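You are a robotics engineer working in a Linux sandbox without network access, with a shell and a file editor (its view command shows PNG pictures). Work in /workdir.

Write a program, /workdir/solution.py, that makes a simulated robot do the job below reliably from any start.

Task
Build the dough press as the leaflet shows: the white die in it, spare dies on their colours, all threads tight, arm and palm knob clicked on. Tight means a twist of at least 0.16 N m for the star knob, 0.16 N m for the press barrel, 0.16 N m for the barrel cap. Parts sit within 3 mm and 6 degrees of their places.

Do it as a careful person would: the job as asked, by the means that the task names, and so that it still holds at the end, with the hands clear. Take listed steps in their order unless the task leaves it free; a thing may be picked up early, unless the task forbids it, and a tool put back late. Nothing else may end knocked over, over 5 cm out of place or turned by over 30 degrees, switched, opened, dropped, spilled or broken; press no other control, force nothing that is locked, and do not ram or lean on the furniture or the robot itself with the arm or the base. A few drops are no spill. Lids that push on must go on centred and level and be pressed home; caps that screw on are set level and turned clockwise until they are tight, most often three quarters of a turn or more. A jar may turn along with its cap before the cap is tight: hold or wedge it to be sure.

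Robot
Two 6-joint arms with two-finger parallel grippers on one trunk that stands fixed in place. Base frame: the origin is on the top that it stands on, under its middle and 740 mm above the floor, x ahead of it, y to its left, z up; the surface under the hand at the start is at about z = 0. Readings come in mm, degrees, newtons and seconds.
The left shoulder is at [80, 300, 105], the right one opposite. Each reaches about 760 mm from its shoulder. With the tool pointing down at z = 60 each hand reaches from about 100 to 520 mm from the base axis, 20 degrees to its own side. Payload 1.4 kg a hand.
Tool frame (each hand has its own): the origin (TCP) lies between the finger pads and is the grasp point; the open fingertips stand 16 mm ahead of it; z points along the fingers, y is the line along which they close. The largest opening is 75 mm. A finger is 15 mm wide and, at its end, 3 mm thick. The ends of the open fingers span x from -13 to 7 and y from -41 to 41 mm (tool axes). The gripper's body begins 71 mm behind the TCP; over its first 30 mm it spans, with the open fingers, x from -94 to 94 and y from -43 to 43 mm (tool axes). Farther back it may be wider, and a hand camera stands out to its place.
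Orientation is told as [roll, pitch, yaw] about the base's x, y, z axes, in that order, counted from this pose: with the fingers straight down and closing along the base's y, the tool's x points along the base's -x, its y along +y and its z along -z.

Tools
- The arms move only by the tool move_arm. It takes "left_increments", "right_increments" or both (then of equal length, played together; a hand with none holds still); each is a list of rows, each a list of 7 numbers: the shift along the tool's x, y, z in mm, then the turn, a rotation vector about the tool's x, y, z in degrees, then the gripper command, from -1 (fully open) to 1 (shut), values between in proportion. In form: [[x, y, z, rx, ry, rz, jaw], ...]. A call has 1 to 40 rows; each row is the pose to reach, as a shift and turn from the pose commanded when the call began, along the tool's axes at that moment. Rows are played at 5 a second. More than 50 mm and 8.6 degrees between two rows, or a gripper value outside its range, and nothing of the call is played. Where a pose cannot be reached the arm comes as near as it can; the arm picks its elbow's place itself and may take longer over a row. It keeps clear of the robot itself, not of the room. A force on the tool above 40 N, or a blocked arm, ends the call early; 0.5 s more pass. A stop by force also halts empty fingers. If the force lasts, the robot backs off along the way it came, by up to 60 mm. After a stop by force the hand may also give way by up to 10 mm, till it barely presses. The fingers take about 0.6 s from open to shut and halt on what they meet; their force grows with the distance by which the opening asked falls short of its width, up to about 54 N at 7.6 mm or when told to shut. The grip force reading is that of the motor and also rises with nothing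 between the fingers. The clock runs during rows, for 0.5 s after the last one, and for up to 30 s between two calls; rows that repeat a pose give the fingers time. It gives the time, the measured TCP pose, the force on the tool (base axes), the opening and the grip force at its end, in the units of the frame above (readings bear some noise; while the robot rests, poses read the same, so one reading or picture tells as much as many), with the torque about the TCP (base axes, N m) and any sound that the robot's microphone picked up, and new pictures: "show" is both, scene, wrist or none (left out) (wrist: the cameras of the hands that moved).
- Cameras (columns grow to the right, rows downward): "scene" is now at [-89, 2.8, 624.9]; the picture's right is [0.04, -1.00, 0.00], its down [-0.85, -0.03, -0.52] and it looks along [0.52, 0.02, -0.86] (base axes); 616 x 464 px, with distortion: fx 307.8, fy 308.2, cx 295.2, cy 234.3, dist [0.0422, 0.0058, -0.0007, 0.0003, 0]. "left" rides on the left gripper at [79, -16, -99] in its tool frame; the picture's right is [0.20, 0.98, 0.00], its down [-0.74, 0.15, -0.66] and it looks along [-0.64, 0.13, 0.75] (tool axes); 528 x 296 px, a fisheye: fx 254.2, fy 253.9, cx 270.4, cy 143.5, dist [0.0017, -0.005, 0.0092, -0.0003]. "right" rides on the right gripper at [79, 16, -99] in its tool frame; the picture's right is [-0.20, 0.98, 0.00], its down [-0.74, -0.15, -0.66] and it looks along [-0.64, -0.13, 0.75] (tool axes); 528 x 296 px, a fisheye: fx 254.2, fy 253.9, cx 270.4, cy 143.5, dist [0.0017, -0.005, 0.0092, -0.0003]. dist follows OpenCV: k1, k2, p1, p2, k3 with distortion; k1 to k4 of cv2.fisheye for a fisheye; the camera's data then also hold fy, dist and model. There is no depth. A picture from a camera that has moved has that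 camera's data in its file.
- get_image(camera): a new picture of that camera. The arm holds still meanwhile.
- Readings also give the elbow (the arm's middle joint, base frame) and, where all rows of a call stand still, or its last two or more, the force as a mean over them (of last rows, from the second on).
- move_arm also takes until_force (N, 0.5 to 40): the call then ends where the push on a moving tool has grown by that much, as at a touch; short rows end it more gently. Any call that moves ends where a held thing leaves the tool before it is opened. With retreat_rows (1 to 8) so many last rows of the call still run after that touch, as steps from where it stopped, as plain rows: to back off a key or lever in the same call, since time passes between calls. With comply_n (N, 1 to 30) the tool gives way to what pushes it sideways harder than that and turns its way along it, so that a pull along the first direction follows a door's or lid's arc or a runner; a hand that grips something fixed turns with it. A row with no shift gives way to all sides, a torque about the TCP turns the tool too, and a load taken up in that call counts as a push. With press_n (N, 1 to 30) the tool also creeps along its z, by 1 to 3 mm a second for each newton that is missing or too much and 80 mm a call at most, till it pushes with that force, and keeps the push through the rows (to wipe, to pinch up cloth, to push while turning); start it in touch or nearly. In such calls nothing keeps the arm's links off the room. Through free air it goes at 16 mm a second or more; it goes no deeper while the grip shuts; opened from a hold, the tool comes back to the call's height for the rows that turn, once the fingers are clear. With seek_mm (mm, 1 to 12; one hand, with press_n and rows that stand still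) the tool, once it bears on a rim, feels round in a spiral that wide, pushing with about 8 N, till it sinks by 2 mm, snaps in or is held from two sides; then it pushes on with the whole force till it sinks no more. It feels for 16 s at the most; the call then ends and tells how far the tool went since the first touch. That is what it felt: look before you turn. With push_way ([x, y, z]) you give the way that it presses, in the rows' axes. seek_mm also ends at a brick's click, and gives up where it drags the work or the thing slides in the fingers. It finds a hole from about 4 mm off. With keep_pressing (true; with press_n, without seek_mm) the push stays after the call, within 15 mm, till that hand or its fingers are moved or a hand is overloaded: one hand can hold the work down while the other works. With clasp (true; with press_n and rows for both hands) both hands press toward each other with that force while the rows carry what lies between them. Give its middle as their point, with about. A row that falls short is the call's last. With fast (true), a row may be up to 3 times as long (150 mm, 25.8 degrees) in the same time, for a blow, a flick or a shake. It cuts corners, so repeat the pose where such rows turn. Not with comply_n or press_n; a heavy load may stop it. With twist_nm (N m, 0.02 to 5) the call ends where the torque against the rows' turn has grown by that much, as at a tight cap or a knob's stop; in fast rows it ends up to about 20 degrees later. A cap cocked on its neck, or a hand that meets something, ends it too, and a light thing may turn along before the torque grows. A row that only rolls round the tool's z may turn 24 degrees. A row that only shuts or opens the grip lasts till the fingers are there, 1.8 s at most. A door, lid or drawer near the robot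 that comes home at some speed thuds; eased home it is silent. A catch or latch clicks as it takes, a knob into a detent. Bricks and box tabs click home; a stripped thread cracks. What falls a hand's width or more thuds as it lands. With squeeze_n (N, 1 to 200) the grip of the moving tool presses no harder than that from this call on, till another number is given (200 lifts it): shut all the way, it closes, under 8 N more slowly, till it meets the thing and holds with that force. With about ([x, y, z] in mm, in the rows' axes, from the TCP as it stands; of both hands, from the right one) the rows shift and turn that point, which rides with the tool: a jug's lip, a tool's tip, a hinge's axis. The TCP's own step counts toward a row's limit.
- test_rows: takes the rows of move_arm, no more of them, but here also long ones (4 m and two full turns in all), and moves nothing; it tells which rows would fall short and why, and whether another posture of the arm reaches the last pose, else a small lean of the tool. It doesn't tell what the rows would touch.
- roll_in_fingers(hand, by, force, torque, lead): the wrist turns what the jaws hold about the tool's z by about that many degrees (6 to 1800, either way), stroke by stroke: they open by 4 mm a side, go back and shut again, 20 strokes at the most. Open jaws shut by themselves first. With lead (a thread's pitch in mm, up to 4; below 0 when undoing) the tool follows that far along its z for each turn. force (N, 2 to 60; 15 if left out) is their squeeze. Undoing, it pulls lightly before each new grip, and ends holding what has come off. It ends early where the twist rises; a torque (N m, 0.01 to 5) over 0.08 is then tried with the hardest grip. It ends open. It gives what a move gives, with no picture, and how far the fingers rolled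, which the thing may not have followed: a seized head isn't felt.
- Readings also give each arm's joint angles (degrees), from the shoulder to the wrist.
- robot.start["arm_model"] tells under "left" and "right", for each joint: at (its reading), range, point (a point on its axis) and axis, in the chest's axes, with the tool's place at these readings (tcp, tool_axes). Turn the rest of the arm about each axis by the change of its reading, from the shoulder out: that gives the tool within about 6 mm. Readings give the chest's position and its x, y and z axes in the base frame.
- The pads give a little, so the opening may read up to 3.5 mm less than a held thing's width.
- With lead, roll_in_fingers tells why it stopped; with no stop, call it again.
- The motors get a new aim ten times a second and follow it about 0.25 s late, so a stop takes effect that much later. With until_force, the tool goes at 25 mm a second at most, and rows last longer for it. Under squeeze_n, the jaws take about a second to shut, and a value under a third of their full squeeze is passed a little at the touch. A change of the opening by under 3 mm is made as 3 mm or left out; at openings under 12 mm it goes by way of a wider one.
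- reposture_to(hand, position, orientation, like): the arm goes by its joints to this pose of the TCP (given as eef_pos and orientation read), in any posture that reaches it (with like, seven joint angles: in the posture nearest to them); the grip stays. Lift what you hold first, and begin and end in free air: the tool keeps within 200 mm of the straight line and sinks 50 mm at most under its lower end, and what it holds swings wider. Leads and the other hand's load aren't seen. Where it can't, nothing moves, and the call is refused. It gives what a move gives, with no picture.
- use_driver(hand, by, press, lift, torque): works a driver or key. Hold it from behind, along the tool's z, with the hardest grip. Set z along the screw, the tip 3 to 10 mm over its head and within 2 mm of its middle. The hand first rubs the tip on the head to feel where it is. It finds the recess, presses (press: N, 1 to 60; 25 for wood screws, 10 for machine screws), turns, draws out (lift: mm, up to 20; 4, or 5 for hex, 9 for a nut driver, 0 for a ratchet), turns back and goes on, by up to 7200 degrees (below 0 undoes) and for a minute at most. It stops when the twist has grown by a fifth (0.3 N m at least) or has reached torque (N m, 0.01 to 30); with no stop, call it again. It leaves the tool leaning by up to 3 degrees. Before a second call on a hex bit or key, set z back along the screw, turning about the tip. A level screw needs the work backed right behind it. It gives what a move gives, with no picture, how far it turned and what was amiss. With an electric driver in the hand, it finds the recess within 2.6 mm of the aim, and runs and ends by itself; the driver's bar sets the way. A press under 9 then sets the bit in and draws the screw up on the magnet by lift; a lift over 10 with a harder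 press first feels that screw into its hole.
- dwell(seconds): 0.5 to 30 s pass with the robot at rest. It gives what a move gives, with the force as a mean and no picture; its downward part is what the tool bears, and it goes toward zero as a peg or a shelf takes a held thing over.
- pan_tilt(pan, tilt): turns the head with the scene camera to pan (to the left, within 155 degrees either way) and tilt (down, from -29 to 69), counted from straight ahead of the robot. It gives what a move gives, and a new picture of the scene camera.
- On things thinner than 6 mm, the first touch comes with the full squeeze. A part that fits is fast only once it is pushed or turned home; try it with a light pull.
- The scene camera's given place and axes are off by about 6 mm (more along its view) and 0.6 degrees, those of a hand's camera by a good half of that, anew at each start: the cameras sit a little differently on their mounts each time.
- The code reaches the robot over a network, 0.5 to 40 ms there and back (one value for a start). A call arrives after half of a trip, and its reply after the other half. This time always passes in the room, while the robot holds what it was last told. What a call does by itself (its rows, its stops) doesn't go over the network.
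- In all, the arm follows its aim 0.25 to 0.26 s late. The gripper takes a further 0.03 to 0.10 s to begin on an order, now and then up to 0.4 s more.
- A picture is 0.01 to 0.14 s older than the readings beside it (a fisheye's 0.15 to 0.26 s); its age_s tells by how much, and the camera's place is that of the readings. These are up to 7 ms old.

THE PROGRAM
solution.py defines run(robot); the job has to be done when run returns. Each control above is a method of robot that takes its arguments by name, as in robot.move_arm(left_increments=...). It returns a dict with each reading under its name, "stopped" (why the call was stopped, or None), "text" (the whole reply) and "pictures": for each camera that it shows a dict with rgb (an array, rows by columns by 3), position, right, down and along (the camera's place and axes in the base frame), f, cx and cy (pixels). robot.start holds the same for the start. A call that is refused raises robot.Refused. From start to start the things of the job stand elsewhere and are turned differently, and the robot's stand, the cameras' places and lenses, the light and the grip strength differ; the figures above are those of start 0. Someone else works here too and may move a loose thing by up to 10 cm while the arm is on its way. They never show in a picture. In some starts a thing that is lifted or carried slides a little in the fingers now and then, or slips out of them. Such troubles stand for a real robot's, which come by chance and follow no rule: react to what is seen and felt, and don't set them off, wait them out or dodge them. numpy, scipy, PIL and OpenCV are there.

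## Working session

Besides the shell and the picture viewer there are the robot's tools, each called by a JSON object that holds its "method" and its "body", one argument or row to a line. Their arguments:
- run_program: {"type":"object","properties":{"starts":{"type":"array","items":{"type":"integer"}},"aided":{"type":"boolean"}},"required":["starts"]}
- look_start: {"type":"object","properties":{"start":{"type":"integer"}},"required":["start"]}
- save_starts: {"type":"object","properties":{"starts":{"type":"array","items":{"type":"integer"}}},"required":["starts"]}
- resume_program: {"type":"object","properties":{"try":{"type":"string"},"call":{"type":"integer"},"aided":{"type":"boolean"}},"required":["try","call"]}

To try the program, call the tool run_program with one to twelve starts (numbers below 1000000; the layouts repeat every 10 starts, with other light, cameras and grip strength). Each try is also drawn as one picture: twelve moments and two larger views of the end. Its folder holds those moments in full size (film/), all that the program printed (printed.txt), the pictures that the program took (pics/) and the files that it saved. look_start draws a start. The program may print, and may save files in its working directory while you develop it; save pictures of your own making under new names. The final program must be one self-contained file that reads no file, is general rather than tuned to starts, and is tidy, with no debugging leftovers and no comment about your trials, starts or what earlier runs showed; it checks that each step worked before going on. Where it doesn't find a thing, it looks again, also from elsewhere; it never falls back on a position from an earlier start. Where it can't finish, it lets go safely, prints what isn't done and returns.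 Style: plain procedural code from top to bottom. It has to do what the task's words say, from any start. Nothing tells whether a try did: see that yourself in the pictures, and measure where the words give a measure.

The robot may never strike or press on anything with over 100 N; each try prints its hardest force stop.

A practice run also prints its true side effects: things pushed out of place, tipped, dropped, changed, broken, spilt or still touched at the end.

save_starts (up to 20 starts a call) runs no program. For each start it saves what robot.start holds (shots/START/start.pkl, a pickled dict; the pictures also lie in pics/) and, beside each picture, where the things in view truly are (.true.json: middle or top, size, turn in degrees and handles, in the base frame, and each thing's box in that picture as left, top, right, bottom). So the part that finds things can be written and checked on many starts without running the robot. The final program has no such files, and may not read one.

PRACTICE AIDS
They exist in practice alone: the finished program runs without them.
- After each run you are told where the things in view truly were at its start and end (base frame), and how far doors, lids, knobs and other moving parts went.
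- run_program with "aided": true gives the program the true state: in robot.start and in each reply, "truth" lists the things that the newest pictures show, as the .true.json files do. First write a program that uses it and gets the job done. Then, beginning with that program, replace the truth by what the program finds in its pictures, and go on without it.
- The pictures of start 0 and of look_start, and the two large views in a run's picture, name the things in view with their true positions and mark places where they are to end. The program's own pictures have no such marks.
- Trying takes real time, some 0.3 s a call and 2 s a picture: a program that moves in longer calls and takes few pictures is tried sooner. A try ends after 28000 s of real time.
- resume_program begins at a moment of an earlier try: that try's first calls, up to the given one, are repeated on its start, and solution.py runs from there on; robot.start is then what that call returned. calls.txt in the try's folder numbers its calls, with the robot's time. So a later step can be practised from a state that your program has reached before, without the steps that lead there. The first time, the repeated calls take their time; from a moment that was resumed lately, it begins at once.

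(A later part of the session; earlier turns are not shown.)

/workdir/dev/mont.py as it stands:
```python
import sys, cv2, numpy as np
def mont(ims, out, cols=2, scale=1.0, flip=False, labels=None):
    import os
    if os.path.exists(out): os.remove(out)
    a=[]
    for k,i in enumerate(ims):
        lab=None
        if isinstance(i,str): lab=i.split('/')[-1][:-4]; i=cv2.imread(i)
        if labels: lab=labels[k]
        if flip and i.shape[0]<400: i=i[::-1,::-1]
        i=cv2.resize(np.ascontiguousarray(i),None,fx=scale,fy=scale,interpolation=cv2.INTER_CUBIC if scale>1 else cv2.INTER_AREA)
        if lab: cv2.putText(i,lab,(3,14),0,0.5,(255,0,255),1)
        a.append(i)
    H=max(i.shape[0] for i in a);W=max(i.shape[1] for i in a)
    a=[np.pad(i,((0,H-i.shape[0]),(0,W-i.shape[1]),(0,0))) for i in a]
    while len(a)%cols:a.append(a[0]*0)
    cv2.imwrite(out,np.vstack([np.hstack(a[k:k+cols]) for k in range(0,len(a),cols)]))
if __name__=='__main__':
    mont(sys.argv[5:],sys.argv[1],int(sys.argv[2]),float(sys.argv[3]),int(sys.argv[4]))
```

```bash
cd /workdir; cut -c1-230 runs/014_start11/log.txt | grep -v "squeeze_n" | awk 'NR<=125'
```

```text
[173 328s] SNAP white die
[174 331s]    move l 11 {'fast': True} [354.9 190.3  45.6] e [ 21.  12. 108.  50.  93.  10.] F [-0.8, 1.2, 2.6] [0.06, -0.06, 0.01] op 74.4 
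[175 331s] spot white die left  True m 0.72 n 75 s 1.4 d [-0.5 -0.3  0.7 -0.6  1.9  0. ] err [-0.3 -0.   0.5] tilt 2/0
[176 332s]    move l 3 {'fast': False} [356.7 189.9  34. ] e [ 20.  16. 107.  50.  92.  10.] F [-6.4, 1.5, -1.7] [0.03, -0.05, 0.04] op 65.5 
[177 334s]    move l 5 {'fast': False} [359.5 187.2  19.2] e [ 20.  17. 109.  47.  92.  10.] F [0.5, -1.0, 2.4] [0.05, 0.03, 0.01] op 65.5 
[179 337s]    move l 5 {'fast': False} [358.7 187.7  45.9] e [ 20.  16. 104.  53.  92.  10.] F [-0.4, -0.3, -3.7] [0.05, -0.08, 0.05] op 44.0 
[180 341s]    move l 13 {'fast': True} [268.8  44.9 149.4] e [50. 13. 83. 74. 93.  9.] F [1.6, 0.3, 3.3] [-0.07, 0.05, 0.05] op 44.0 
[181 341s] spot white die left  True m 0.53 n 64 s 3.5 d [ 0.9  0.3 -1.8  1.6 -4.3 -0.3] err [-0.7 -1.4 -1.7] tilt 5/2
[181 341s] spot stand left  True m 0.79 n 105 s 0.5 d [-0.2 -0.6 -0.  -0.1  0.  -0.1] err [ 0.8 -0.9  0. ] tilt 0/0
[181 341s] spot press arm left  True m 0.73 n 238 s 3.3 d [ 0.6  0.3 -0.5 -0.3 -0.  -0.2] err [ 0.5 -0.6  0.2] tilt 1/0
[182 343s]    move l 6 {'fast': False} [268.5  46.6 142.6] e [50. 17. 80. 78. 91.  8.] F [-5.7, 4.3, -4.8] [0.03, -0.09, 0.06] op 44.0 
[182 343s]       want [-0.   0.  10.9] got [ 1.2 -0.9 11.8] tilt [-0.1 -0. ] f 0 lead [-0.6  0.7 -0.7  0.3 -0.5 -0.6]
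[183 343s] spot white die left  True m 0.53 n 64 s 0.3 d [-0.2  0.   0.2 -0.1 -0.1  0.1] err [-0.1 -0.1 -0.2] tilt 1/2
[183 343s] spot stand left  True m 0.84 n 162 s 0.8 d [-0.2  0.4  0.1  0.1  0.   0. ] err [ 0.8 -0.9  0. ] tilt 0/0
[183 343s] spot press arm left  True m 0.76 n 218 s 3.6 d [ 0.1  0.4 -0.5 -0.2 -0.  -0. ] err [ 0.6 -0.7 -0. ] tilt 1/0
[183 343s] SNAP white die lined up
[184 344s]    move l 3 {'fast': False} [271.4  46.4 138.3] e [50. 17. 81. 76. 92.  8.] F [0.1, -0.4, 1.2] [-0.03, 0.1, -0.06] op 44.0 
[184 344s]       want [ 0.  -0.   6.9] got [0.5 2.  8.1] tilt [-0.3 -0.3] f 0 lead [-0.4  0.7  1.1 -0.7  0.4  0.3]
[185 345s]    move l 2 {'fast': False} [267.7  45.7 137.5] e [50. 17. 81. 77. 92.  9.] F [1.4, -0.3, 1.6] [-0.08, -0.01, -0.07] op 44.0 
[185 345s]       want [ 0.  -0.   6.9] got [-0.   0.6  7.1] tilt [-0.1 -0.1] f 0 lead [0.  0.7 1.1 0.4 0.3 0.2]
[186 346s]    move l 2 {'fast': False} [267.6  47.6 136.4] e [50. 17. 81. 77. 92.  8.] F [-0.2, 2.2, 0.8] [-0.11, -0.02, 0.04] op 44.0 
[186 346s]       want [ 0.  -0.   6.9] got [-1.6 -1.   6. ] tilt [0.5 0.4] f 0 lead [ 0.1  0.5  1.1 -0.   0.4 -0.6]
[187 348s]    move l 8 {'fast': False} [267.9  46.5 132. ] e [50. 17. 82. 76. 92.  8.] F [3.4, -4.2, 4.4] [-0.04, 0.12, 0.01] op 44.0 
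[187 348s]       want [ 0.  -0.   0.9] got [-0.6 -0.8  1.5] tilt [0.2 0.3] f 0 lead [ 0.1 -0.8  1.4 -1.3  0.4 -0.7]
[187 348s] white die left in True 4 [-0.6 -0.8  1.5]
[188 350s]    move l 4 {'fast': False} [267.9  47.1 132. ] e [50. 16. 83. 75. 92.  8.] F [4.2, -5.2, 6.7] [-0.03, 0.17, 0.02] op 44.0 
[188 350s]       want [-0.6 -0.8 -1.5] got [-0.7 -0.6  1.5] tilt [-0.3 -0.2] f 0 lead [ 0.1 -0.5  1.6 -1.5  0.4 -0.8]
[188 350s] down [-0.7 -0.6  1.5]
[189 350s] spot white die left  True m 0.65 n 54 s 0.1 d [-0.1  0.1  0.  -0.  -0.  -0. ] err [-0.3 -0.4 -0.9] tilt 1/2
[189 350s] spot stand left  True m 0.82 n 170 s 1.2 d [-0.3 -0.3  0.2  0.   0.  -0. ] err [ 0.8 -0.8  0. ] tilt 0/0
[189 350s] spot press arm left  True m 0.72 n 194 s 1.2 d [ 0.3 -0.1 -0.2 -0.1 -0.  -0.1] err [ 0.6 -0.8 -0.1] tilt 0/0
[189 350s] white die c=[269.0, 47.0, 118.0] yaw -60.0 tilt 2 (call 189)
[190 351s]    move l 1 {'fast': False} [269.8  47.9 131.5] e [50. 16. 83. 75. 92.  8.] F [-0.1, -0.4, 1.6] [-0.09, -0.01, 0.03] op 44.0 
[191 351s] spot white die left  True m 0.64 n 56 s 0.1 d [-0.  0. -0. -0. -0.  0.] err [ 1.   0.  -1.2] tilt 1/2
[191 351s] spot stand left  True m 0.83 n 168 s 2.1 d [-0.3  0.4  0.1  0.1  0.   0. ] err [ 0.8 -0.8  0. ] tilt 0/0
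[191 351s] spot press arm left  True m 0.71 n 192 s 1.1 d [-0.1  0.3  0.  -0.1 -0.  -0. ] err [ 0.7 -0.8 -0.2] tilt 0/0
[191 351s] seen [-1.1  0.4  1.1]
[193 354s]    move l 7 {'fast': False} [266.1  48.7 153.8] e [50. 16. 78. 80. 91.  8.] F [-4.7, 5.6, -5.2] [-0.03, -0.05, -0.04] op 66.2 
[194 354s] spot stand left  True m 0.84 n 158 s 0.4 d [ 0.  -0.3 -0.  -0.   0.  -0.1] err [ 0.7 -0.8  0. ] tilt 0/0
[194 354s] spot white die left  True m 0.70 n 69 s 2.7 d [ 0.6 -0.8 -0.4 -1.1  1.7  0. ] err [-0.5 -0.2  0.3] tilt 1/0
[194 354s] white die left at (-0.3 0.1 0.9 | 0.5 1.4 yaw 30.3) white die c=[270.0, 46.0, 116.0] yaw -60.0 tilt 0 (call 194)
[194 354s] SNAP barrel
[195 358s]    move l 11 {'fast': True} [339.2 306.1 518.9] e [  0. -37.  95.  17.  93.   4.] F [0.5, -2.1, 4.0] [-0.05, 0.13, 0.03] op 66.2 
[196 362s]    move r 16 {'fast': True} [ 347.  -479.    77.2] e [-57.  18. 112.  55.  46.  81.] F [-0.1, 0.3, 2.4] [-0.2, 0.05, 0.06] op 75.1 
[197 362s] spot barrel right True m 0.80 n 178 s 7.3 d [ -2.6  -9.1   9.8 -17.7  -0.2   0.3] err [-1.6 -7.1  1. ] tilt 93/93
[198 364s]    move r 7 {'fast': False} [ 362.  -495.9   80.9] e [-56.  35.  88.  76.  48.  60.] F [-3.2, 8.3, -0.7] [0.04, -0.05, -0.08] op 75.1 
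[199 364s] spot barrel right True m 0.79 n 172 s 0.7 d [-0.5 -0.3 -0.6  0.   0.3 -0.1] err [-1.6 -6.8  1.2] tilt 93/93
[200 365s]    move r 3 {'fast': False} [ 365.3 -487.9   71.2] e [-54.  35.  90.  73.  48.  62.] F [0.6, -1.1, 2.4] [0.08, -0.04, 0.0] op 75.1 
[201 368s]    move r 9 {'fast': False} [ 386.9 -458.6   31.8] e [-49.  35.  98.  60.  48.  68.] F [-0.3, -0.6, 2.5] [-0.07, 0.13, 0.04] op 75.1 
[202 368s]    move r 2 {'fast': False} [ 385.5 -457.3   30.2] e [-49.  35.  99.  59.  47.  69.] F [1.3, -4.8, 0.6] [-0.07, 0.15, 0.05] op 75.1 
[204 371s]    move r 5 {'fast': False} [ 386.  -456.6   49. ] e [-49.  33.  98.  63.  47.  69.] F [-0.6, -0.2, -6.5] [-0.07, -0.13, 0.01] op 51.4 
[205 376s]    move r 16 {'fast': True} [ 324.5 -187.5   82.5] e [ 23. -29. 146.  14.  90.   3.] F [5.0, -0.5, 0.5] [0.04, 0.14, 0.01] op 51.4 
[206 376s] spot barrel right True m 0.79 n 105 s 0.2 d [ 0.5 -0.   0.8  0.1  0.1 -0. ] err [-0.1 -1.2  0.7] tilt 4/3
[207 378s]    move r 5 {'fast': False} [ 330.9 -190.4   69.9] e [ 23. -28. 150.   8.  90.   3.] F [-1.8, 0.8, 3.6] [0.03, 0.12, -0.02] op 51.4 
[208 380s]    move r 9 {'fast': False} [ 334.  -187.7   69.4] e [ 23. -27. 151.   5.  90.   3.] F [-2.8, 2.0, 8.5] [-0.23, 0.36, -0.13] op 51.4 
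[210 385s]    move r 12 {'fast': False} [ 286.2 -205.9  112.2] e [ 24. -45. 148.  26.  91.   3.] F [2.7, -1.5, -4.3] [0.03, -0.08, 0.12] op 72.5 
[211 388s]    move r 8 {'fast': True} [ 303.4 -199.5  128.6] e [ 23. -21. 124.  46.  89.   3.] F [-4.5, -2.6, -5.0] [0.03, -0.11, -0.11] op 72.5 
[212 388s] spot barrel right True m 0.78 n 180 s 0.5 d [ 0.   0.4  0.2 -0.   1.   0. ] err [ 0.8 -1.9 -0.5] tilt 1/0
[213 389s]    move r 3 {'fast': False} [ 309.5 -196.5  116.5] e [ 23. -18. 124.  44.  89.   3.] F [-0.1, 0.1, 3.0] [-0.08, 0.1, -0.07] op 72.5 
[214 391s]    move r 9 {'fast': False} [ 336.7 -188.4   70.1] e [ 22. -10. 129.  31.  89.   2.] F [-1.2, 1.4, 3.4] [-0.1, 0.06, -0.1] op 72.5 
[215 392s]    move r 2 {'fast': False} [ 333.3 -186.5   68.1] e [ 22. -11. 129.  31.  89.   2.] F [4.7, 1.5, 1.6] [-0.03, 0.11, 0.05] op 72.5 
[216 393s]    move r 2 {'fast': False} [ 334.9 -185.7   70.3] e [ 23. -11. 129.  31.  89.   3.] F [-0.5, -1.5, -4.0] [0.04, 0.1, 0.09] op 72.5 
[218 396s]    move r 5 {'fast': False} [ 331.5 -187.6   92.1] e [ 23. -11. 124.  38.  89.   3.] F [0.1, -1.8, -6.5] [0.07, -0.07, 0.02] op 51.8 
[219 400s]    move r 13 {'fast': True} [264.8  43.5 190.5] e [ 56.  12.  77.  61.  77. -20.] F [-5.9, -6.6, -8.5] [0.05, -0.05, -0.1] op 51.8 
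[220 400s] spot barrel right True m 0.83 n 173 s 0.2 d [ 0.6 -0.3  0.3 -0.4 -0.2  0.4] err [ 1.6  0.6 -0.7] tilt 1/1
[220 400s] spot stand right True m 0.90 n 145 s 0.3 d [-0.5  0.6  0.8 -0.   0.2 -0.1] err [ 0.8 -0.6  0.1] tilt 0/0
[220 400s] spot press arm right True m 0.65 n 29 s 0.7 d [-0.1 -0.1 -0.7 -0.1  0.1 -0.1] err [ 0.6 -0.8 -0.3] tilt 0/0
[221 402s]    move r 5 {'fast': False} [267.4  41.2 184.1] e [ 56.  12.  79.  60.  76. -19.] F [2.4, 5.0, 2.5] [-0.14, -0.01, -0.02] op 51.8 
[221 402s]       want [ 0.   0.  21.3] got [ 4.8 -3.9 15.3] tilt [-1.4  0.7] f 0 lead [-0.3 -0.8  0.1 -1.5 -0.8  0.7]
[222 402s] spot barrel right True m 0.81 n 174 s 0.0 d [ 0. -0. -0. -0. -0.  0.] err [ 0.4  0.8 -1.2] tilt 1/0
[222 402s] spot stand right True m 0.89 n 155 s 0.1 d [ 0.1 -0.2 -0.  -0.  -0.   0. ] err [ 0.7 -0.7  0. ] tilt 0/0
[222 402s] spot press arm right True m 0.79 n 27 s 1.1 d [-0.5  0.1 -0.   0.  -0.1  0.1] err [ 0.6 -0.7 -0.3] tilt 0/0
[222 402s] SNAP barrel lined up
[223 403s]    move r 4 {'fast': False} [267.3  44.4 178.5] e [ 56.  12.  81.  58.  76. -19.] F [2.0, 3.5, 2.0] [-0.12, 0.0, 0.0] op 51.8 
[223 403s]       want [ 0.  -0.  10.2] got [ 1.8 -2.2 10.2] tilt [-0.5  0.3] f 0 lead [-0.4 -0.9  0.7 -1.9 -0.8  0.7]
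[224 404s]    move r 2 {'fast': False} [267.4  44.  176.1] e [ 56.  12.  82.  57.  76. -19.] F [1.8, 3.4, 3.3] [-0.17, -0.04, 0.03] op 51.8 
[224 404s]       want [ 0.  -0.  10.2] got [ 2.  -2.2  7.9] tilt [-0.5  0.4] f 0 lead [-0.4 -0.9  0.4 -1.5 -0.8  0.7]
[225 405s]    move r 2 {'fast': False} [268.3  43.3 176.8] e [ 56.  12.  82.  57.  76. -19.] F [-3.2, -3.5, -5.9] [-0.11, -0.04, -0.01] op 51.8 
[225 405s]       want [ 0.  -0.  10.2] got [ 2.4 -1.7  8.4] tilt [-0.3  0.7] f 0 lead [-0.3 -0.9 -1.5 -1.6 -0.3  0.7]
[226 407s]    move r 8 {'fast': False} [266.8  44.  175.9] e [ 56.  11.  82.  57.  76. -19.] F [3.7, 3.6, 7.3] [-0.14, 0.02, 0.04] op 51.8 
[226 407s]       want [ 0.  -0.   4.2] got [ 2.3 -1.4  7.8] tilt [0.  0.6] f 0 lead [ 0.4 -0.8  1.2 -2.3  0.8  0.4]
[227 407s] spot barrel right True m 0.82 n 174 s 0.0 d [-0. -0.  0.  0. -0. -0.] err [ 1.1  0.3 -1.5] tilt 0/1
[227 407s] spot stand right True m 0.91 n 153 s 0.1 d [-0.  -0.2  0.1 -0.1  0.   0. ] err [ 0.7 -0.6  0. ] tilt 0/0
[227 407s] spot press arm right True m 0.83 n 26 s 1.0 d [-0.4  0.1 -0.  -0.  -0.   0.1] err [ 0.6 -0.6 -0.2] tilt 0/0
[228 409s]    move r 5 {'fast': False} [268.8  47.5 173.9] e [ 56.  12.  82.  56.  77. -19.] F [-4.3, -7.7, -5.3] [0.02, 0.08, -0.01] op 51.4 
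[228 409s]       want [-0.  -0.   6.3] got [-1.3  0.2  6.1] tilt [-0. -0.] f [ 0.4  0.7 -1. ] lead [ 0.2  0.8 -0.8 -2.1  0.6 -0.8]
[229 410s]    move r 5 {'fast': False} [268.   47.  174.9] e [ 56.  12.  82.  56.  76. -19.] F [5.0, 4.3, 5.7] [-0.31, 0.27, -0.1] op 51.4 
[229 410s]       want [-0.8 -1.3  4.6] got [-0.9  0.1  6.1] tilt [-0.  -0.1] f [-0.6 -0.2 -1. ] lead [ 0.4 -0.4  1.5 -0.4 -1.  -0.4]
[230 412s]    move r 4 {'fast': False} [272.2  44.6 174.3] e [ 56.  12.  82.  56.  76. -20.] F [0.6, 4.6, 5.0] [-0.24, -0.03, -0.12] op 51.4 
[230 412s]       want [0.8 1.3 4.6] got [-0.8 -0.   6. ] tilt [0.2 0.1] f [ 0.5 -0.7 -1. ] lead [-0.4 -0.5  1.7 -0.7  0.5 -0.8]
[231 413s]    move r 3 {'fast': False} [266.1  48.3 174.5] e [ 56.  12.  82.  56.  76. -19.] F [4.8, 5.4, 7.3] [-0.36, 0.09, 0.11] op 51.4 
[231 413s]       want [-1.4 -0.9  4.5] got [-1.   0.2  6.2] tilt [ 0.2 -0. ] f [-0.9  0.6 -1. ] lead [ 0.6 -0.5  1.6 -1.2 -0.2  1.4]
[232 414s]    move r 4 {'fast': False} [272.9  44.2 173.6] e [ 56.  12.  82.  56.  76. -19.] F [0.0, 2.6, 6.9] [-0.29, 0.11, 0.1] op 51.4 
[232 414s]       want [0.4 2.1 4.7] got [-0.4  0.8  5.9] tilt [ 0.1 -0.1] f [ 1.  -0.8 -1. ] lead [-0.6  1.1  1.3 -0.8  2.3  0.3]
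[233 416s]    move r 5 {'fast': False} [266.   48.1 174.8] e [ 56.  12.  83.  56.  76. -19.] F [5.5, 4.3, 7.6] [-0.26, 0.02, 0.15] op 51.4 
[233 416s]       want [-0.4 -2.1  4.4] got [-1.2  0.6  6. ] tilt [ 0.3 -0.1] f [-1.5  0.  -1. ] lead [ 0.6 -0.3  1.7  0.5 -0.7  1.3]
[234 417s]    move r 5 {'fast': False} [272.4  44.2 174.2] e [ 56.  11.  83.  56.  76. -19.] F [2.0, 7.7, 6.6] [-0.32, 0.07, -0.09] op 51.4 
[234 417s]       want [1.6 1.4 4.5] got [-0.9  0.2  6. ] tilt [ 0.4 -0. ] f [ 0.5 -1.8 -1. ] lead [-0.6 -0.2  1.5  3.   1.1 -0.9]
[235 419s]    move r 5 {'fast': False} [265.7  48.1 174.2] e [ 56.  11.  83.  56.  76. -19.] F [6.3, 5.8, 7.3] [-0.27, 0.11, 0.15] op 51.4 
[235 419s]       want [ 0.2 -2.4  4.5] got [-0.9  0.   5.8] tilt [ 0.4 -0.1] f [-2.2 -0.9 -1. ] lead [ 0.6 -0.3  1.9  4.3 -0.7  1.2]
[235 419s] barrel right in True 13 [-0.9  0.   5.8]
[236 420s]    move r 3 {'fast': False} [270.2  46.  174.4] e [ 56.  11.  83.  55.  76. -19.] F [4.1, 4.6, 7.6] [-0.3, 0.31, 0.11] op 51.4 
[236 420s]       want [-0.9  0.   5.3] got [-1.5  0.2  6.3] tilt [ 0.6 -0.3] f [ 0  0 -2] lead [0.3 0.2 1.3 0.2 0.7 0.4]
[237 421s]    move r 3 {'fast': False} [269.6  46.  174.1] e [ 56.  11.  83.  55.  76. -19.] F [4.2, 4.7, 9.6] [-0.3, 0.3, 0.1] op 51.4 
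[237 421s]       want [-1.5  0.2  5.8] got [-1.   0.9  6. ] tilt [ 0.5 -0.3] f [ 0  0 -4] lead [0.3 0.7 1.9 0.7 0.9 0.3]
[237 421s] down [-1.   0.9  6. ]
[238 421s] spot barrel right True m 0.81 n 170 s 10.3 d [-0.4  0.1 -0.1  0.1  0.3 -0.1] err [ 0.7  0.2 -1.4] tilt 1/0
[238 421s] spot stand right True m 0.90 n 145 s 1.0 d [ 0.6  0.1 -0.4  0.  -0.1 -0. ] err [ 0.7 -0.6  0. ] tilt 0/0
[238 421s] spot press arm right True m 0.80 n 29 s 0.2 d [-0.1  0.1 -0.1 -0.   0.   0. ] err [ 0.6 -0.6 -0.2] tilt 0/0
[238 421s] barrel c=[269.0, 46.0, 156.0] yaw -112.0 tilt 0 (call 238)
[240 424s]    move r 8 {'fast': True} [267.7  47.  172.9] e [ 65.  25.  63.  82. 117.  73.] F [-1.9, -8.8, -5.1] [-0.18, 0.18, 0.14] op 51.8 
[240 424s]       swing -90 short 1.4 [0.6 0.  5. ] [-0.   0.   6.4] tq [-0.18, 0.18, 0.14] grip 12.0 lead [ 0.3  1.3 -1.5  1.1  0.3  2.1]
[242 428s]    move r 9 {'fast': True} [274.   47.4 176. ] e [ 52.  24.  65.  79.  60. -66.] F [-7.3, -6.9, -5.1] [0.02, -0.12, -0.08] op 72.9 
[244 433s]    move r 10 {'fast': True} [266.9  46.9 173.1] e [ 65.  25.  63.  82. 117.  73.] F [-2.2, -8.3, 0.0] [-0.1, 0.14, 0.07] op 52.2 
[244 433s]       swing -135 short 1.3 [-1.2 -0.   4.9] [-0.   0.   6.4] tq [-0.1, 0.14, 0.07] grip 10.2 lead [ 0.3  1.  -0.9  0.6  0.6  1.9]
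[246 436s]    move r 9 {'fast': True} [275.7  48.7 174.9] e [ 52.  23.  65.  77.  60. -65.] F [-6.1, -5.4, -5.8] [-0.04, -0.11, -0.03] op 72.9 
[248 441s]    move r 10 {'fast': True} [267.1  46.9 172.4] e [ 65.  25.  64.  81. 117.  73.] F [-1.4, -9.0, 0.2] [-0.16, 0.14, 0.11] op 52.2 
[248 441s]       swing -135 short 1.5 [-0.8  0.3  4.1] [-0.   0.   6.4] tq [-0.16, 0.14, 0.11] grip 9.3 lead [ 0.3  1.3 -1.5  1.3  0.6  2.1]
[250 444s]    move r 9 {'fast': True} [273.6  48.3 174.4] e [ 52.  23.  65.  78.  60. -66.] F [-7.5, -6.5, -5.4] [0.02, -0.13, -0.08] op 72.9 
[252 450s]    move r 10 {'fast': True} [268.1  46.6 171.2] e [ 65.  25.  64.  81. 117.  73.] F [-2.1, -7.3, -0.7] [-0.2, 0.14, 0.11] op 52.2 
[252 450s]       swing -135 short 1.4 [ 0.4 -0.   3. ] [-0.   0.   6.4] tq [-0.2, 0.14, 0.11] grip 9.5 lead [ 0.4  1.2 -1.4  1.2  0.7  2.3]
[254 453s]    move r 9 {'fast': True} [274.5  49.  172.9] e [ 53.  23.  66.  77.  60. -65.] F [-7.7, -5.2, -6.0] [0.03, -0.12, -0.05] op 72.9 
[256 458s]    move r 10 {'fast': True} [267.9  46.8 171.5] e [ 65.  25.  64.  81. 117.  73.] F [-1.5, -7.8, -0.3] [-0.2, 0.11, 0.08] op 52.2 
[256 458s]       swing -135 short 1.5 [0.1 0.1 3.3] [-0.   0.   6.4] tq [-0.2, 0.11, 0.08] grip 10.3 lead [ 0.2  1.2 -1.1  1.   0.4  2.1]
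[258 461s]    move r 9 {'fast': True} [276.1  50.2 173.6] e [ 52.  24.  65.  77.  60. -65.] F [-6.9, -5.3, -6.1] [-0.03, -0.1, -0.07] op 72.9 
```

View /workdir/runs/014_start11/film.png

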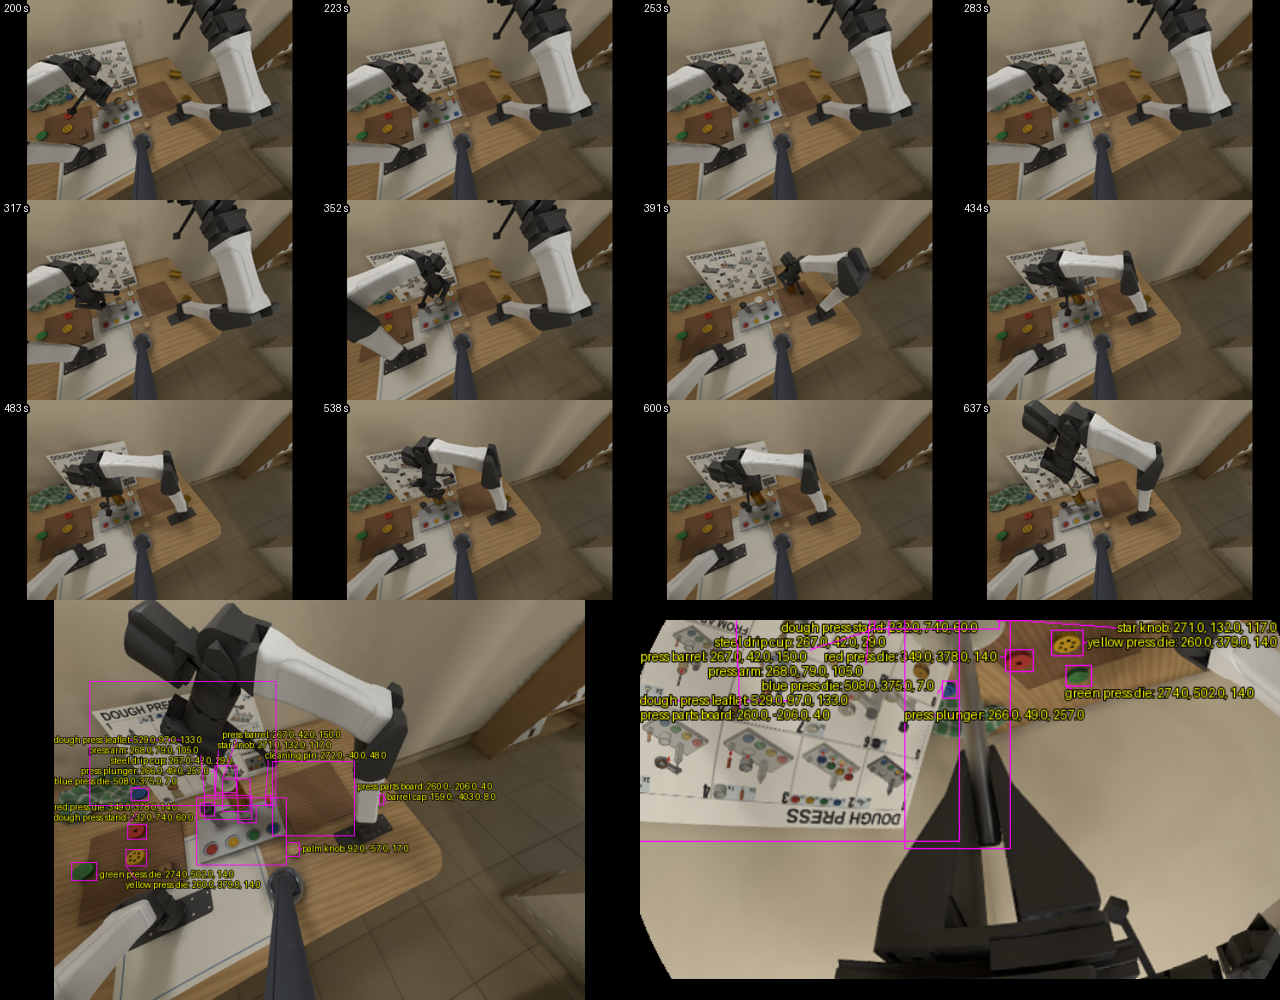

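```bash
cd /workdir && grep "swing" runs/014_start11/log.txt | cut -c1-170; tail -22 runs/014_start11/log.txt | cut -c1-200
```

```text
[240 424s]       swing -90 short 1.4 [0.6 0.  5. ] [-0.   0.   6.4] tq [-0.18, 0.18, 0.14] grip 12.0 lead [ 0.3  1.3 -1.5  1.1  0.3  2.1]
[244 433s]       swing -135 short 1.3 [-1.2 -0.   4.9] [-0.   0.   6.4] tq [-0.1, 0.14, 0.07] grip 10.2 lead [ 0.3  1.  -0.9  0.6  0.6  1.9]
[248 441s]       swing -135 short 1.5 [-0.8  0.3  4.1] [-0.   0.   6.4] tq [-0.16, 0.14, 0.11] grip 9.3 lead [ 0.3  1.3 -1.5  1.3  0.6  2.1]
[252 450s]       swing -135 short 1.4 [ 0.4 -0.   3. ] [-0.   0.   6.4] tq [-0.2, 0.14, 0.11] grip 9.5 lead [ 0.4  1.2 -1.4  1.2  0.7  2.3]
[256 458s]       swing -135 short 1.5 [0.1 0.1 3.3] [-0.   0.   6.4] tq [-0.2, 0.11, 0.08] grip 10.3 lead [ 0.2  1.2 -1.1  1.   0.4  2.1]
[260 466s]       swing -135 short 1.4 [0.1 0.1 3. ] [-0.   0.   6.4] tq [-0.15, 0.16, 0.13] grip 9.3 lead [ 0.3  1.4 -1.4  1.2  0.5  2.2]
[264 475s]       swing -135 short 1.2 [-0.3  0.1  2.8] [-0.   0.   6.4] tq [-0.12, 0.11, 0.14] grip 9.9 lead [ 0.2  1.3 -1.4  1.1  0.4  1.8]
[268 483s]       swing -135 short 1.5 [-1.2 -0.1  1.7] [-0.   0.   6.4] tq [-0.16, 0.17, 0.1] grip 10.1 lead [ 0.3  1.2 -1.3  1.   0.7  2.1]
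[272 492s]       swing -135 short 0.6 [ 7.  -0.4  2.4] [-0.   0.   6.4] tq [-0.05, 0.07, 0.13] grip 4.5 lead [ 0.7  0.9 -0.7  0.9 -0.2  1.9]
[276 500s]       swing -135 short -0.4 [14.9 -0.6  3.2] [-0.   0.   6.4] tq [0.05, -0.04, 0.16] grip 10.0 lead [ 1.   1.3 -1.4  1.8 -1.7  1.3]
[280 509s]       swing -135 short 0.5 [13.3 -0.8  2.9] [-0.   0.   6.4] tq [0.01, 0.02, 0.21] grip 10.6 lead [ 1.   1.1 -1.2  1.7 -1.3  2.3]
[284 517s]       swing -135 short 0.9 [ 5.1 -1.2  0.6] [-0.   0.   6.4] tq [0.0, 0.01, 0.09] grip 5.2 lead [ 0.5  1.3 -1.6  1.4 -0.1  2. ]
[288 526s]       swing -135 short -0.2 [12.  -1.6  0.7] [-0.   0.   6.4] tq [0.0, 0.05, 0.21] grip 10.5 lead [ 0.7  0.7 -0.8  0.9 -1.5  1.3]
[292 534s]       swing -135 short 0.2 [14.1 -1.4  1.6] [-0.   0.   6.4] tq [0.05, 0.03, 0.19] grip 9.6 lead [ 1.   0.9 -0.9  1.3 -1.4  2. ]
[296 543s]       swing -135 short 0.4 [14.2 -1.6  1.5] [-0.   0.   6.4] tq [0.09, 0.01, 0.21] grip 9.2 lead [ 1.   1.1 -1.2  1.7 -1.5  2.3]
[300 551s]       swing -135 short 0.3 [14.8 -1.9  2.1] [-0.   0.   6.4] tq [0.06, 0.03, 0.16] grip 8.6 lead [ 0.9  1.2 -1.3  1.7 -1.7  2.1]
[304 560s]       swing -135 short -0.3 [15.7 -1.9  2.2] [-0.   0.   6.4] tq [0.09, 0.05, 0.23] grip 12.2 lead [ 1.   1.1 -1.1  1.4 -1.9  1.6]
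[308 568s]       swing -135 short -1.6 [29.  -2.2  5.5] [-0.   0.   6.4] tq [0.15, 0.15, 0.11] grip 13.3 lead [ 1.8  1.2 -1.1  2.2 -3.6  1.3]
[312 576s]       swing -135 short 0.5 [18.4 -2.   3.4] [-0.   0.   6.4] tq [0.02, 0.05, 0.25] grip 16.2 lead [ 1.2  1.4 -1.3  2.1 -2.   2.8]
[316 584s]       swing -135 short -1.1 [28.2 -2.8  5.7] [-0.   0.   6.4] tq [0.1, 0.19, 0.1] grip 13.7 lead [ 1.7  1.1 -0.8  2.  -3.7  1.8]
[320 592s]       swing -135 short -1.6 [33.  -3.6  6.3] [-0.   0.   6.4] tq [0.2, 0.17, 0.2] grip 11.2 lead [ 2.1  1.3 -1.2  2.4 -4.3  1.8]
[324 600s]       swing -135 short -2.0 [32.3 -4.5  6.6] [-0.   0.   6.4] tq [0.15, 0.14, 0.12] grip 13.8 lead [ 2.   1.3 -1.   1.9 -4.3  1.3]
[328 609s]       swing -135 short -2.0 [30.  -4.8  6.2] [-0.   0.   6.4] tq [0.13, 0.19, 0.11] grip 14.3 lead [ 1.8  1.  -0.7  1.3 -4.2  0.9]
[332 618s]       swing -135 short -0.7 [26.7 -4.8  4.8] [-0.   0.   6.4] tq [0.06, 0.18, 0.41] grip 14.9 lead [ 1.5  1.2 -1.2  1.8 -3.7  2.1]
[332 618s]       swing -135 short -0.7 [26.7 -4.8  4.8] [-0.   0.   6.4] tq [0.06, 0.18, 0.41] grip 14.9 lead [ 1.5  1.2 -1.2  1.8 -3.7  2.1]
[333 619s]    move r 1 {'fast': False, 'squeeze_n': 200} [270.7  46.9 170.1] e [ 65.  24.  65.  81. 118.  74.] F [-2.5, -5.8, -2.4] [-0.03, -0.1, 0.01] op 72.9 
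[334 621s]    move r 7 {'fast': True} [273.1  45.6 172. ] e [ 56.  11.  84.  54.  78. -17.] F [-5.9, -5.2, -4.5] [0.05, -0.09, -0.08] op 72.9 
[335 623s]    move r 10 {'fast': False} [265.4  12.8 223.5] e [ 53.   8.  75.  68.  75. -22.] F [-1.5, 0.4, -4.4] [0.04, -0.09, -0.09] op 72.9 
[335 623s] tight True
[336 623s] spot stand right True m 0.88 n 145 s 3.0 d [ 0.3  1.8 -0.3  0.2 -0.1 -0.3] err [1.8 2.4 0. ] tilt 0/0
[336 623s] spot barrel right True m 0.59 n 173 s 5.2 d [-0.3 -1.3 -4.   0.  -0.9 -0.1] err [ 1.3  4.5 -3.9] tilt 1/0
[336 623s] barrel left at (-0.1 -0.6 -2.5 | -0.8 -0.1 yaw -0.0) barrel c=[267.0, 42.0, 150.0] yaw -114.0 tilt 0 (call 336)
[336 623s] SNAP plunger
[337 626s]    move r 11 {'fast': True} [359.9 -68.5 135.5] e [ 30.   2. 105.  40.  61. -36.] F [0.9, 1.1, 3.4] [-0.11, 0.12, -0.08] op 72.9 
[338 626s] spot plunger right True m 0.85 n 79 s 1.5 d [-0.3  0.8 -1.   2.1  0.6  0. ] err [-0.4 -1.5 -0.7] tilt 2/0
[339 628s]    move r 4 {'fast': False} [360.6 -68.2 121.3] e [ 29.   2. 110.  35.  59. -36.] F [4.5, 2.5, 2.7] [-0.15, 0.04, -0.02] op 30.0 
[340 630s]    move r 8 {'fast': False} [365.3 -37.6  92.3] e [ 32.   6. 111.  27.  61. -33.] F [0.2, -1.3, 3.3] [-0.04, 0.06, 0.06] op 30.0 
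[341 631s]    move r 2 {'fast': False} [365.9 -36.7  89.3] e [ 33.   7. 111.  26.  61. -33.] F [-5.3, -3.5, -2.7] [0.03, 0.11, 0.12] op 30.0 
[342 632s]    move r 1 {'fast': False, 'squeeze_n': 200} [366.6 -37.4  89.2] e [ 33.   7. 111.  26.  61. -33.] F [-5.9, -4.7, -0.1] [0.02, 0.04, 0.1] op 8.9 
[343 633s]    move r 5 {'fast': False} [366.6 -38.1 110.8] e [ 33.   7. 106.  33.  62. -33.] F [-0.2, -0.6, -4.8] [0.11, -0.08, 0.07] op 8.9 
[344 637s]    move r 12 {'fast': True} [263.1  47.5 288.4] e [58. 11. 59. 70. 83. -5.] F [-2.3, -4.8, -8.2] [0.1, -0.06, 0.1] op 8.9 
[345 637s] spot plunger right True m 0.68 n 71 s 0.1 d [-0.  -0.4  0.5 -0.2 -0.  -0. ] err [-0.4 -1.4  0.5] tilt 1/3
[345 637s] spot stand right None  d [ 0.  0.  0. -0. -0.  0.] err [1.7 2.4 0. ] tilt 0/0
[345 637s] plunger the stand is not where it was
[345 637s] SNAP end
[345 637s] real 767 s, sim 637 s, cpu 10 s
```

```bash
cd /workdir && python3 dev/mont.py /tmp/m.png 2 0.7 0 runs/014_start11/v183.jpg runs/014_start11/v194.jpg runs/014_start11/v199.jpg runs/014_start11/v212.jpg runs/014_start11/v222.jpg runs/014_start11/v336.jpg; ls runs/014_start11/*.jpg
```

```text
runs/014_start11/v175.jpg
runs/014_start11/v181.jpg
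runs/014_start11/v183.jpg
runs/014_start11/v189.jpg
runs/014_start11/v191.jpg
runs/014_start11/v194.jpg
runs/014_start11/v197.jpg
runs/014_start11/v199.jpg
runs/014_start11/v206.jpg
runs/014_start11/v212.jpg
runs/014_start11/v220.jpg
runs/014_start11/v222.jpg
runs/014_start11/v227.jpg
runs/014_start11/v238.jpg
runs/014_start11/v336.jpg
runs/014_start11/v338.jpg
runs/014_start11/v345.jpg
```

View /tmp/m.png

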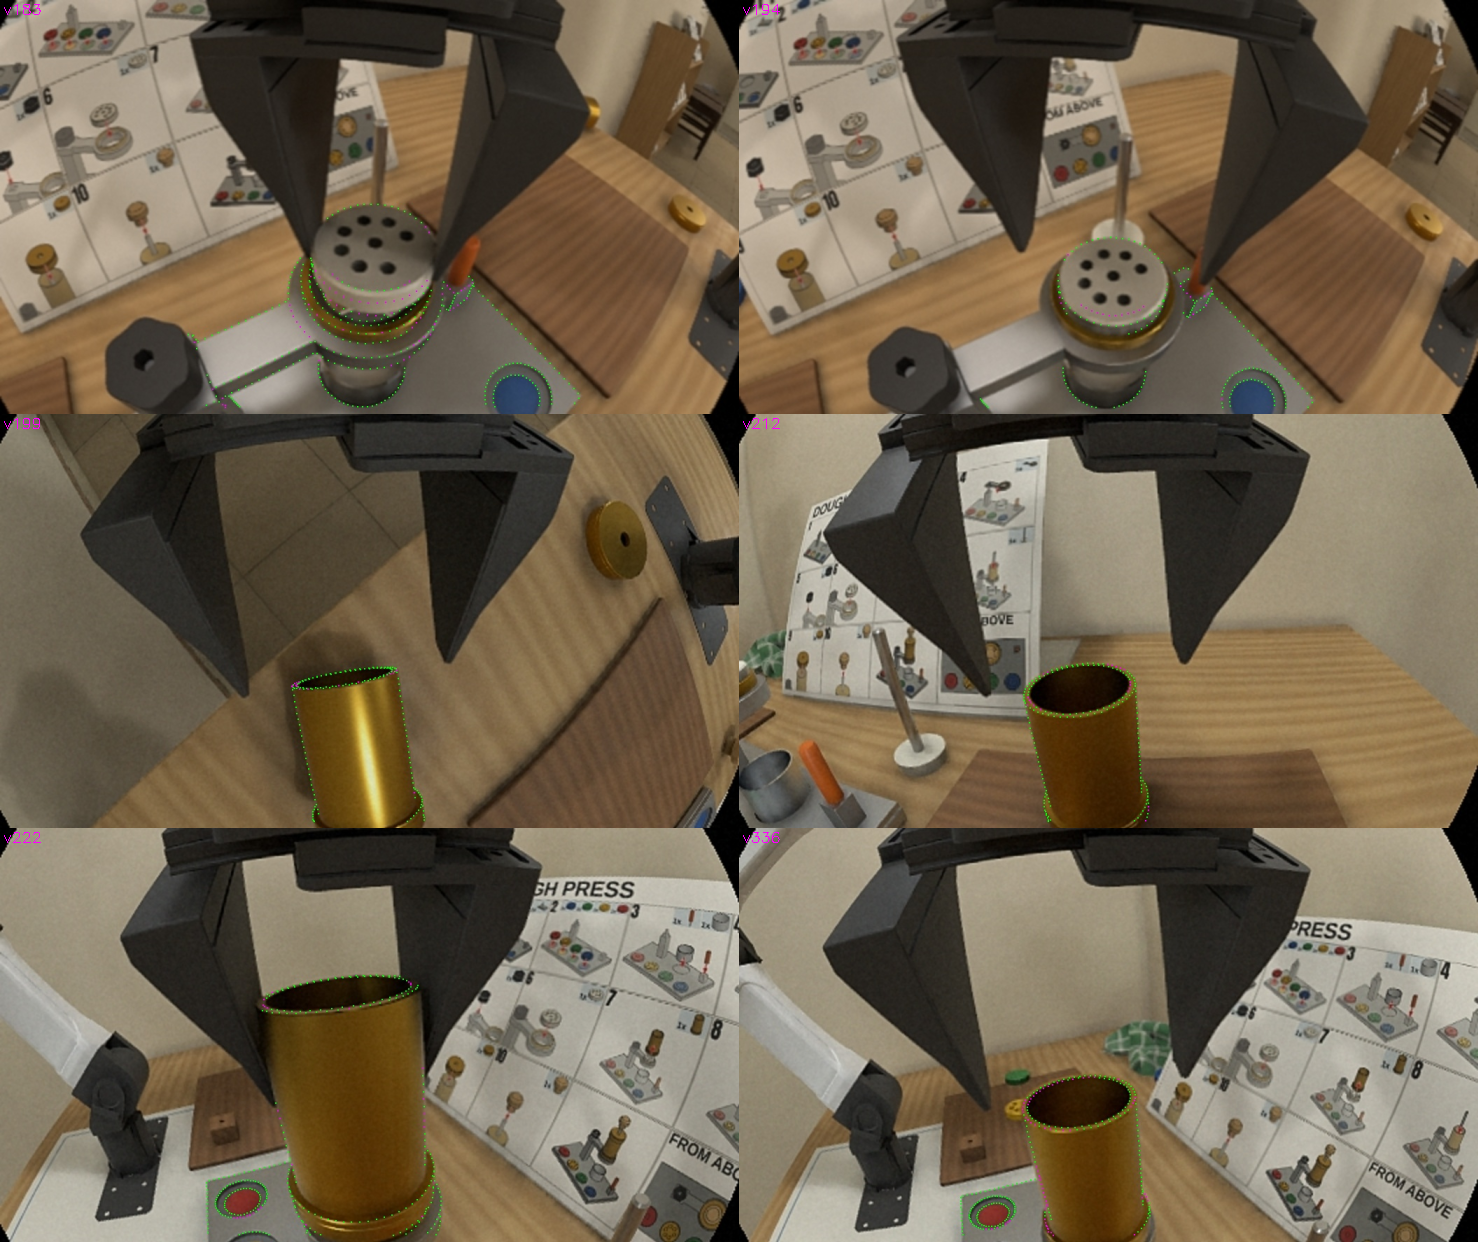

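```bash
cd /workdir && grep -n "twist" runs/01[0-2]*/log.txt | cut -c1-330 | head -20; grep swing runs/012_start11/log.txt | cut -c1-170 | tail -8
```

```text
runs/010_start11/log.txt:215:[119 213s]    move l 34 {'twist_nm': 0.3} [271.7 137.  134.9] e [ 39.  -1. 102.  81.  79. -97.] F [-4.3, 2.4, 1.5] [-0.04, 0.12, 0.1] op 34.8 
runs/010_start11/log.txt:225:[125 231s]    move l 34 {'twist_nm': 0.3} [271.8 136.2 128.7] e [ 39.  -1. 103.  80.  80. -97.] F [-2.3, 2.1, 1.3] [0.01, 0.28, 0.11] op 34.8 
runs/010_start11/log.txt:233:[130 248s]    move l 34 {'twist_nm': 0.3} [273.4 137.2 124.7] e [  39.   -0.  104.   83.   82. -117.] F [-3.8, 1.9, 0.6] [0.0, 0.03, 0.1] op 34.8 
runs/011_start11/log.txt:16:[122 218s]    move l 39 {'twist_nm': 0.25} [270.7 135.8 135.3] e [  40.   -1.  102.   83.   81. -106.] F [-2.7, 0.4, -0.5] [0.27, 0.34, 0.11] op 34.8 
runs/011_start11/log.txt:23:[127 236s]    move l 39 {'twist_nm': 0.25} [270.2 136.  133. ] e [  40.   -1.  103.   82.   82. -105.] F [2.7, -3.6, 3.9] [0.26, 0.48, 0.15] op 34.0 
runs/011_start11/log.txt:30:[132 255s]    move l 39 {'twist_nm': 0.25} [271.4 136.1 132.4] e [  40.   -1.  103.   82.   82. -106.] F [1.9, -3.6, 3.7] [0.15, 0.23, 0.1] op 34.4 
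runs/011_start11/log.txt:37:[137 273s]    move l 39 {'twist_nm': 0.25} [271.8 136.6 132.1] e [  40.   -1.  103.   82.   82. -106.] F [2.0, -4.0, 3.5] [0.1, 0.34, 0.09] op 34.8 
runs/011_start11/log.txt:44:[142 290s]    move l 39 {'twist_nm': 0.25} [272.3 136.2 132.3] e [  40.   -1.  103.   82.   82. -106.] F [-2.9, 0.5, -0.1] [0.3, 0.47, 0.14] op 34.0 
runs/011_start11/log.txt:51:[147 307s]    move l 39 {'twist_nm': 0.25} [272.  136.7 132.1] e [  40.   -2.  103.   82.   82. -106.] F [-4.9, 1.6, 0.2] [-0.02, 0.02, 0.14] op 34.8 
runs/011_start11/log.txt:58:[152 325s]    move l 39 {'twist_nm': 0.25} [271.6 136.1 130.5] e [  40.   -1.  103.   82.   82. -105.] F [-3.6, 2.6, -0.7] [-0.48, -0.26, 0.1] op 34.8 
runs/011_start11/log.txt:65:[157 342s]    move l 39 {'twist_nm': 0.25} [270.9 135.8 132.4] e [  40.   -1.  103.   82.   82. -105.] F [1.0, -0.7, -2.1] [-0.22, 0.06, 0.11] op 34.0 
runs/011_start11/log.txt:72:[162 359s]    move l 39 {'twist_nm': 0.25} [270.4 135.6 131. ] e [  40.   -1.  103.   82.   81. -106.] F [-4.5, 2.1, -0.2] [-0.23, 0.03, 0.11] op 34.8 
runs/011_start11/log.txt:79:[167 377s]    move l 39 {'twist_nm': 0.25} [271.8 136.6 130.7] e [  40.   -1.  104.   82.   82. -106.] F [0.2, -0.9, -4.6] [0.06, 0.26, 0.1] op 34.8 
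runs/011_start11/log.txt:86:[172 395s]    move l 39 {'twist_nm': 0.25} [271.6 136.  130.3] e [  40.   -1.  103.   82.   82. -106.] F [-4.3, 3.6, 0.6] [-0.48, -0.32, 0.09] op 34.0 
runs/011_start11/log.txt:93:[177 415s]    move l 39 {'twist_nm': 0.25} [269.7 135.1 129.1] e [  40.   -1.  103.   82.   81. -106.] F [-5.0, 2.8, -0.4] [-0.36, -0.12, 0.07] op 34.8 
runs/011_start11/log.txt:100:[182 432s]    move l 39 {'twist_nm': 0.25} [271.7 136.8 128.1] e [  40.   -1.  104.   81.   82. -105.] F [-2.6, 1.3, 0.0] [-0.26, -0.09, 0.1] op 34.4 
runs/011_start11/log.txt:107:[187 449s]    move l 39 {'twist_nm': 0.25} [270.8 136.2 128. ] e [  40.   -1.  104.   81.   81. -106.] F [-5.4, 1.6, -0.3] [-0.17, -0.16, 0.14] op 34.4 
runs/011_start11/log.txt:114:[192 469s]    move l 39 {'twist_nm': 0.25} [271.9 136.8 128.3] e [  40.   -1.  104.   81.   82. -106.] F [-0.2, -1.0, -0.8] [-0.22, -0.06, 0.13] op 34.8 
runs/011_start11/log.txt:121:[197 485s]    move l 39 {'twist_nm': 0.25} [272.4 136.6 127.6] e [  40.   -1.  104.   81.   82. -105.] F [-3.3, 3.3, -0.1] [-0.16, 0.08, 0.1] op 34.4 
runs/011_start11/log.txt:128:[202 503s]    move l 39 {'twist_nm': 0.25} [271.4 136.2 127. ] e [  40.   -1.  104.   81.   82. -106.] F [-3.5, 1.5, -0.2] [-0.1, 0.05, 0.1] op 34.4 
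[170 328s]       swing -2 short 3.8 [ 0.6 -0.4 -2.5] [-0.8  2.9 -0.8] tq [0.16, -0.06, 0.69] grip 52.1 lead [ 0.4 -1.2 -1.  -0.7 -0.9 -4.4]
[171 329s]       swing -2 short 3.5 [ 0.6 -0.7 -2.2] [-0.9  3.  -0.4] tq [-0.02, -0.05, 0.62] grip 52.0 lead [ 0.7 -1.3 -1.1  0.5 -1.3 -4.1]
[172 330s]       swing -2 short 2.9 [ 0.4 -0.5 -2.1] [-0.5  3.1 -0.3] tq [-0.06, 0.0, 0.52] grip 51.4 lead [ 0.5 -1.3 -1.1  0.5 -1.6 -3.7]
[173 331s]       swing -2 short 2.4 [ 0.1 -0.4 -2.1] [-0.2  3.4 -0.3] tq [0.05, -0.13, 0.41] grip 50.3 lead [ 0.5 -1.3 -1.1  0.5 -1.4 -3.2]
[174 332s]       swing -2 short 1.1 [-0.4 -0.1 -2. ] [ 0.5  3.8 -0.2] tq [0.06, 0.0, 0.27] grip 49.4 lead [ 0.4 -1.3 -1.1  0.7 -1.3 -2.1]
[175 333s]       swing -2 short 1.8 [-0.5 -0.2 -2. ] [ 0.5  3.9 -0.2] tq [0.0, -0.06, 0.46] grip 48.2 lead [ 0.5 -1.3 -1.1  0.9 -1.4 -2.7]
[176 334s]       swing -2 short 3.4 [-0.4 -0.2 -2. ] [ 0.5  3.8 -0.2] tq [0.05, -0.09, 0.68] grip 48.1 lead [ 0.5 -1.3 -1.1  1.1 -1.7 -4.2]
[177 335s]       swing -2 short 4.1 [-0.6 -0.1 -2. ] [ 0.7  3.9 -0.2] tq [0.08, -0.18, 0.78] grip 48.6 lead [ 0.6 -1.3 -1.1  1.3 -1.7 -4.8]
```

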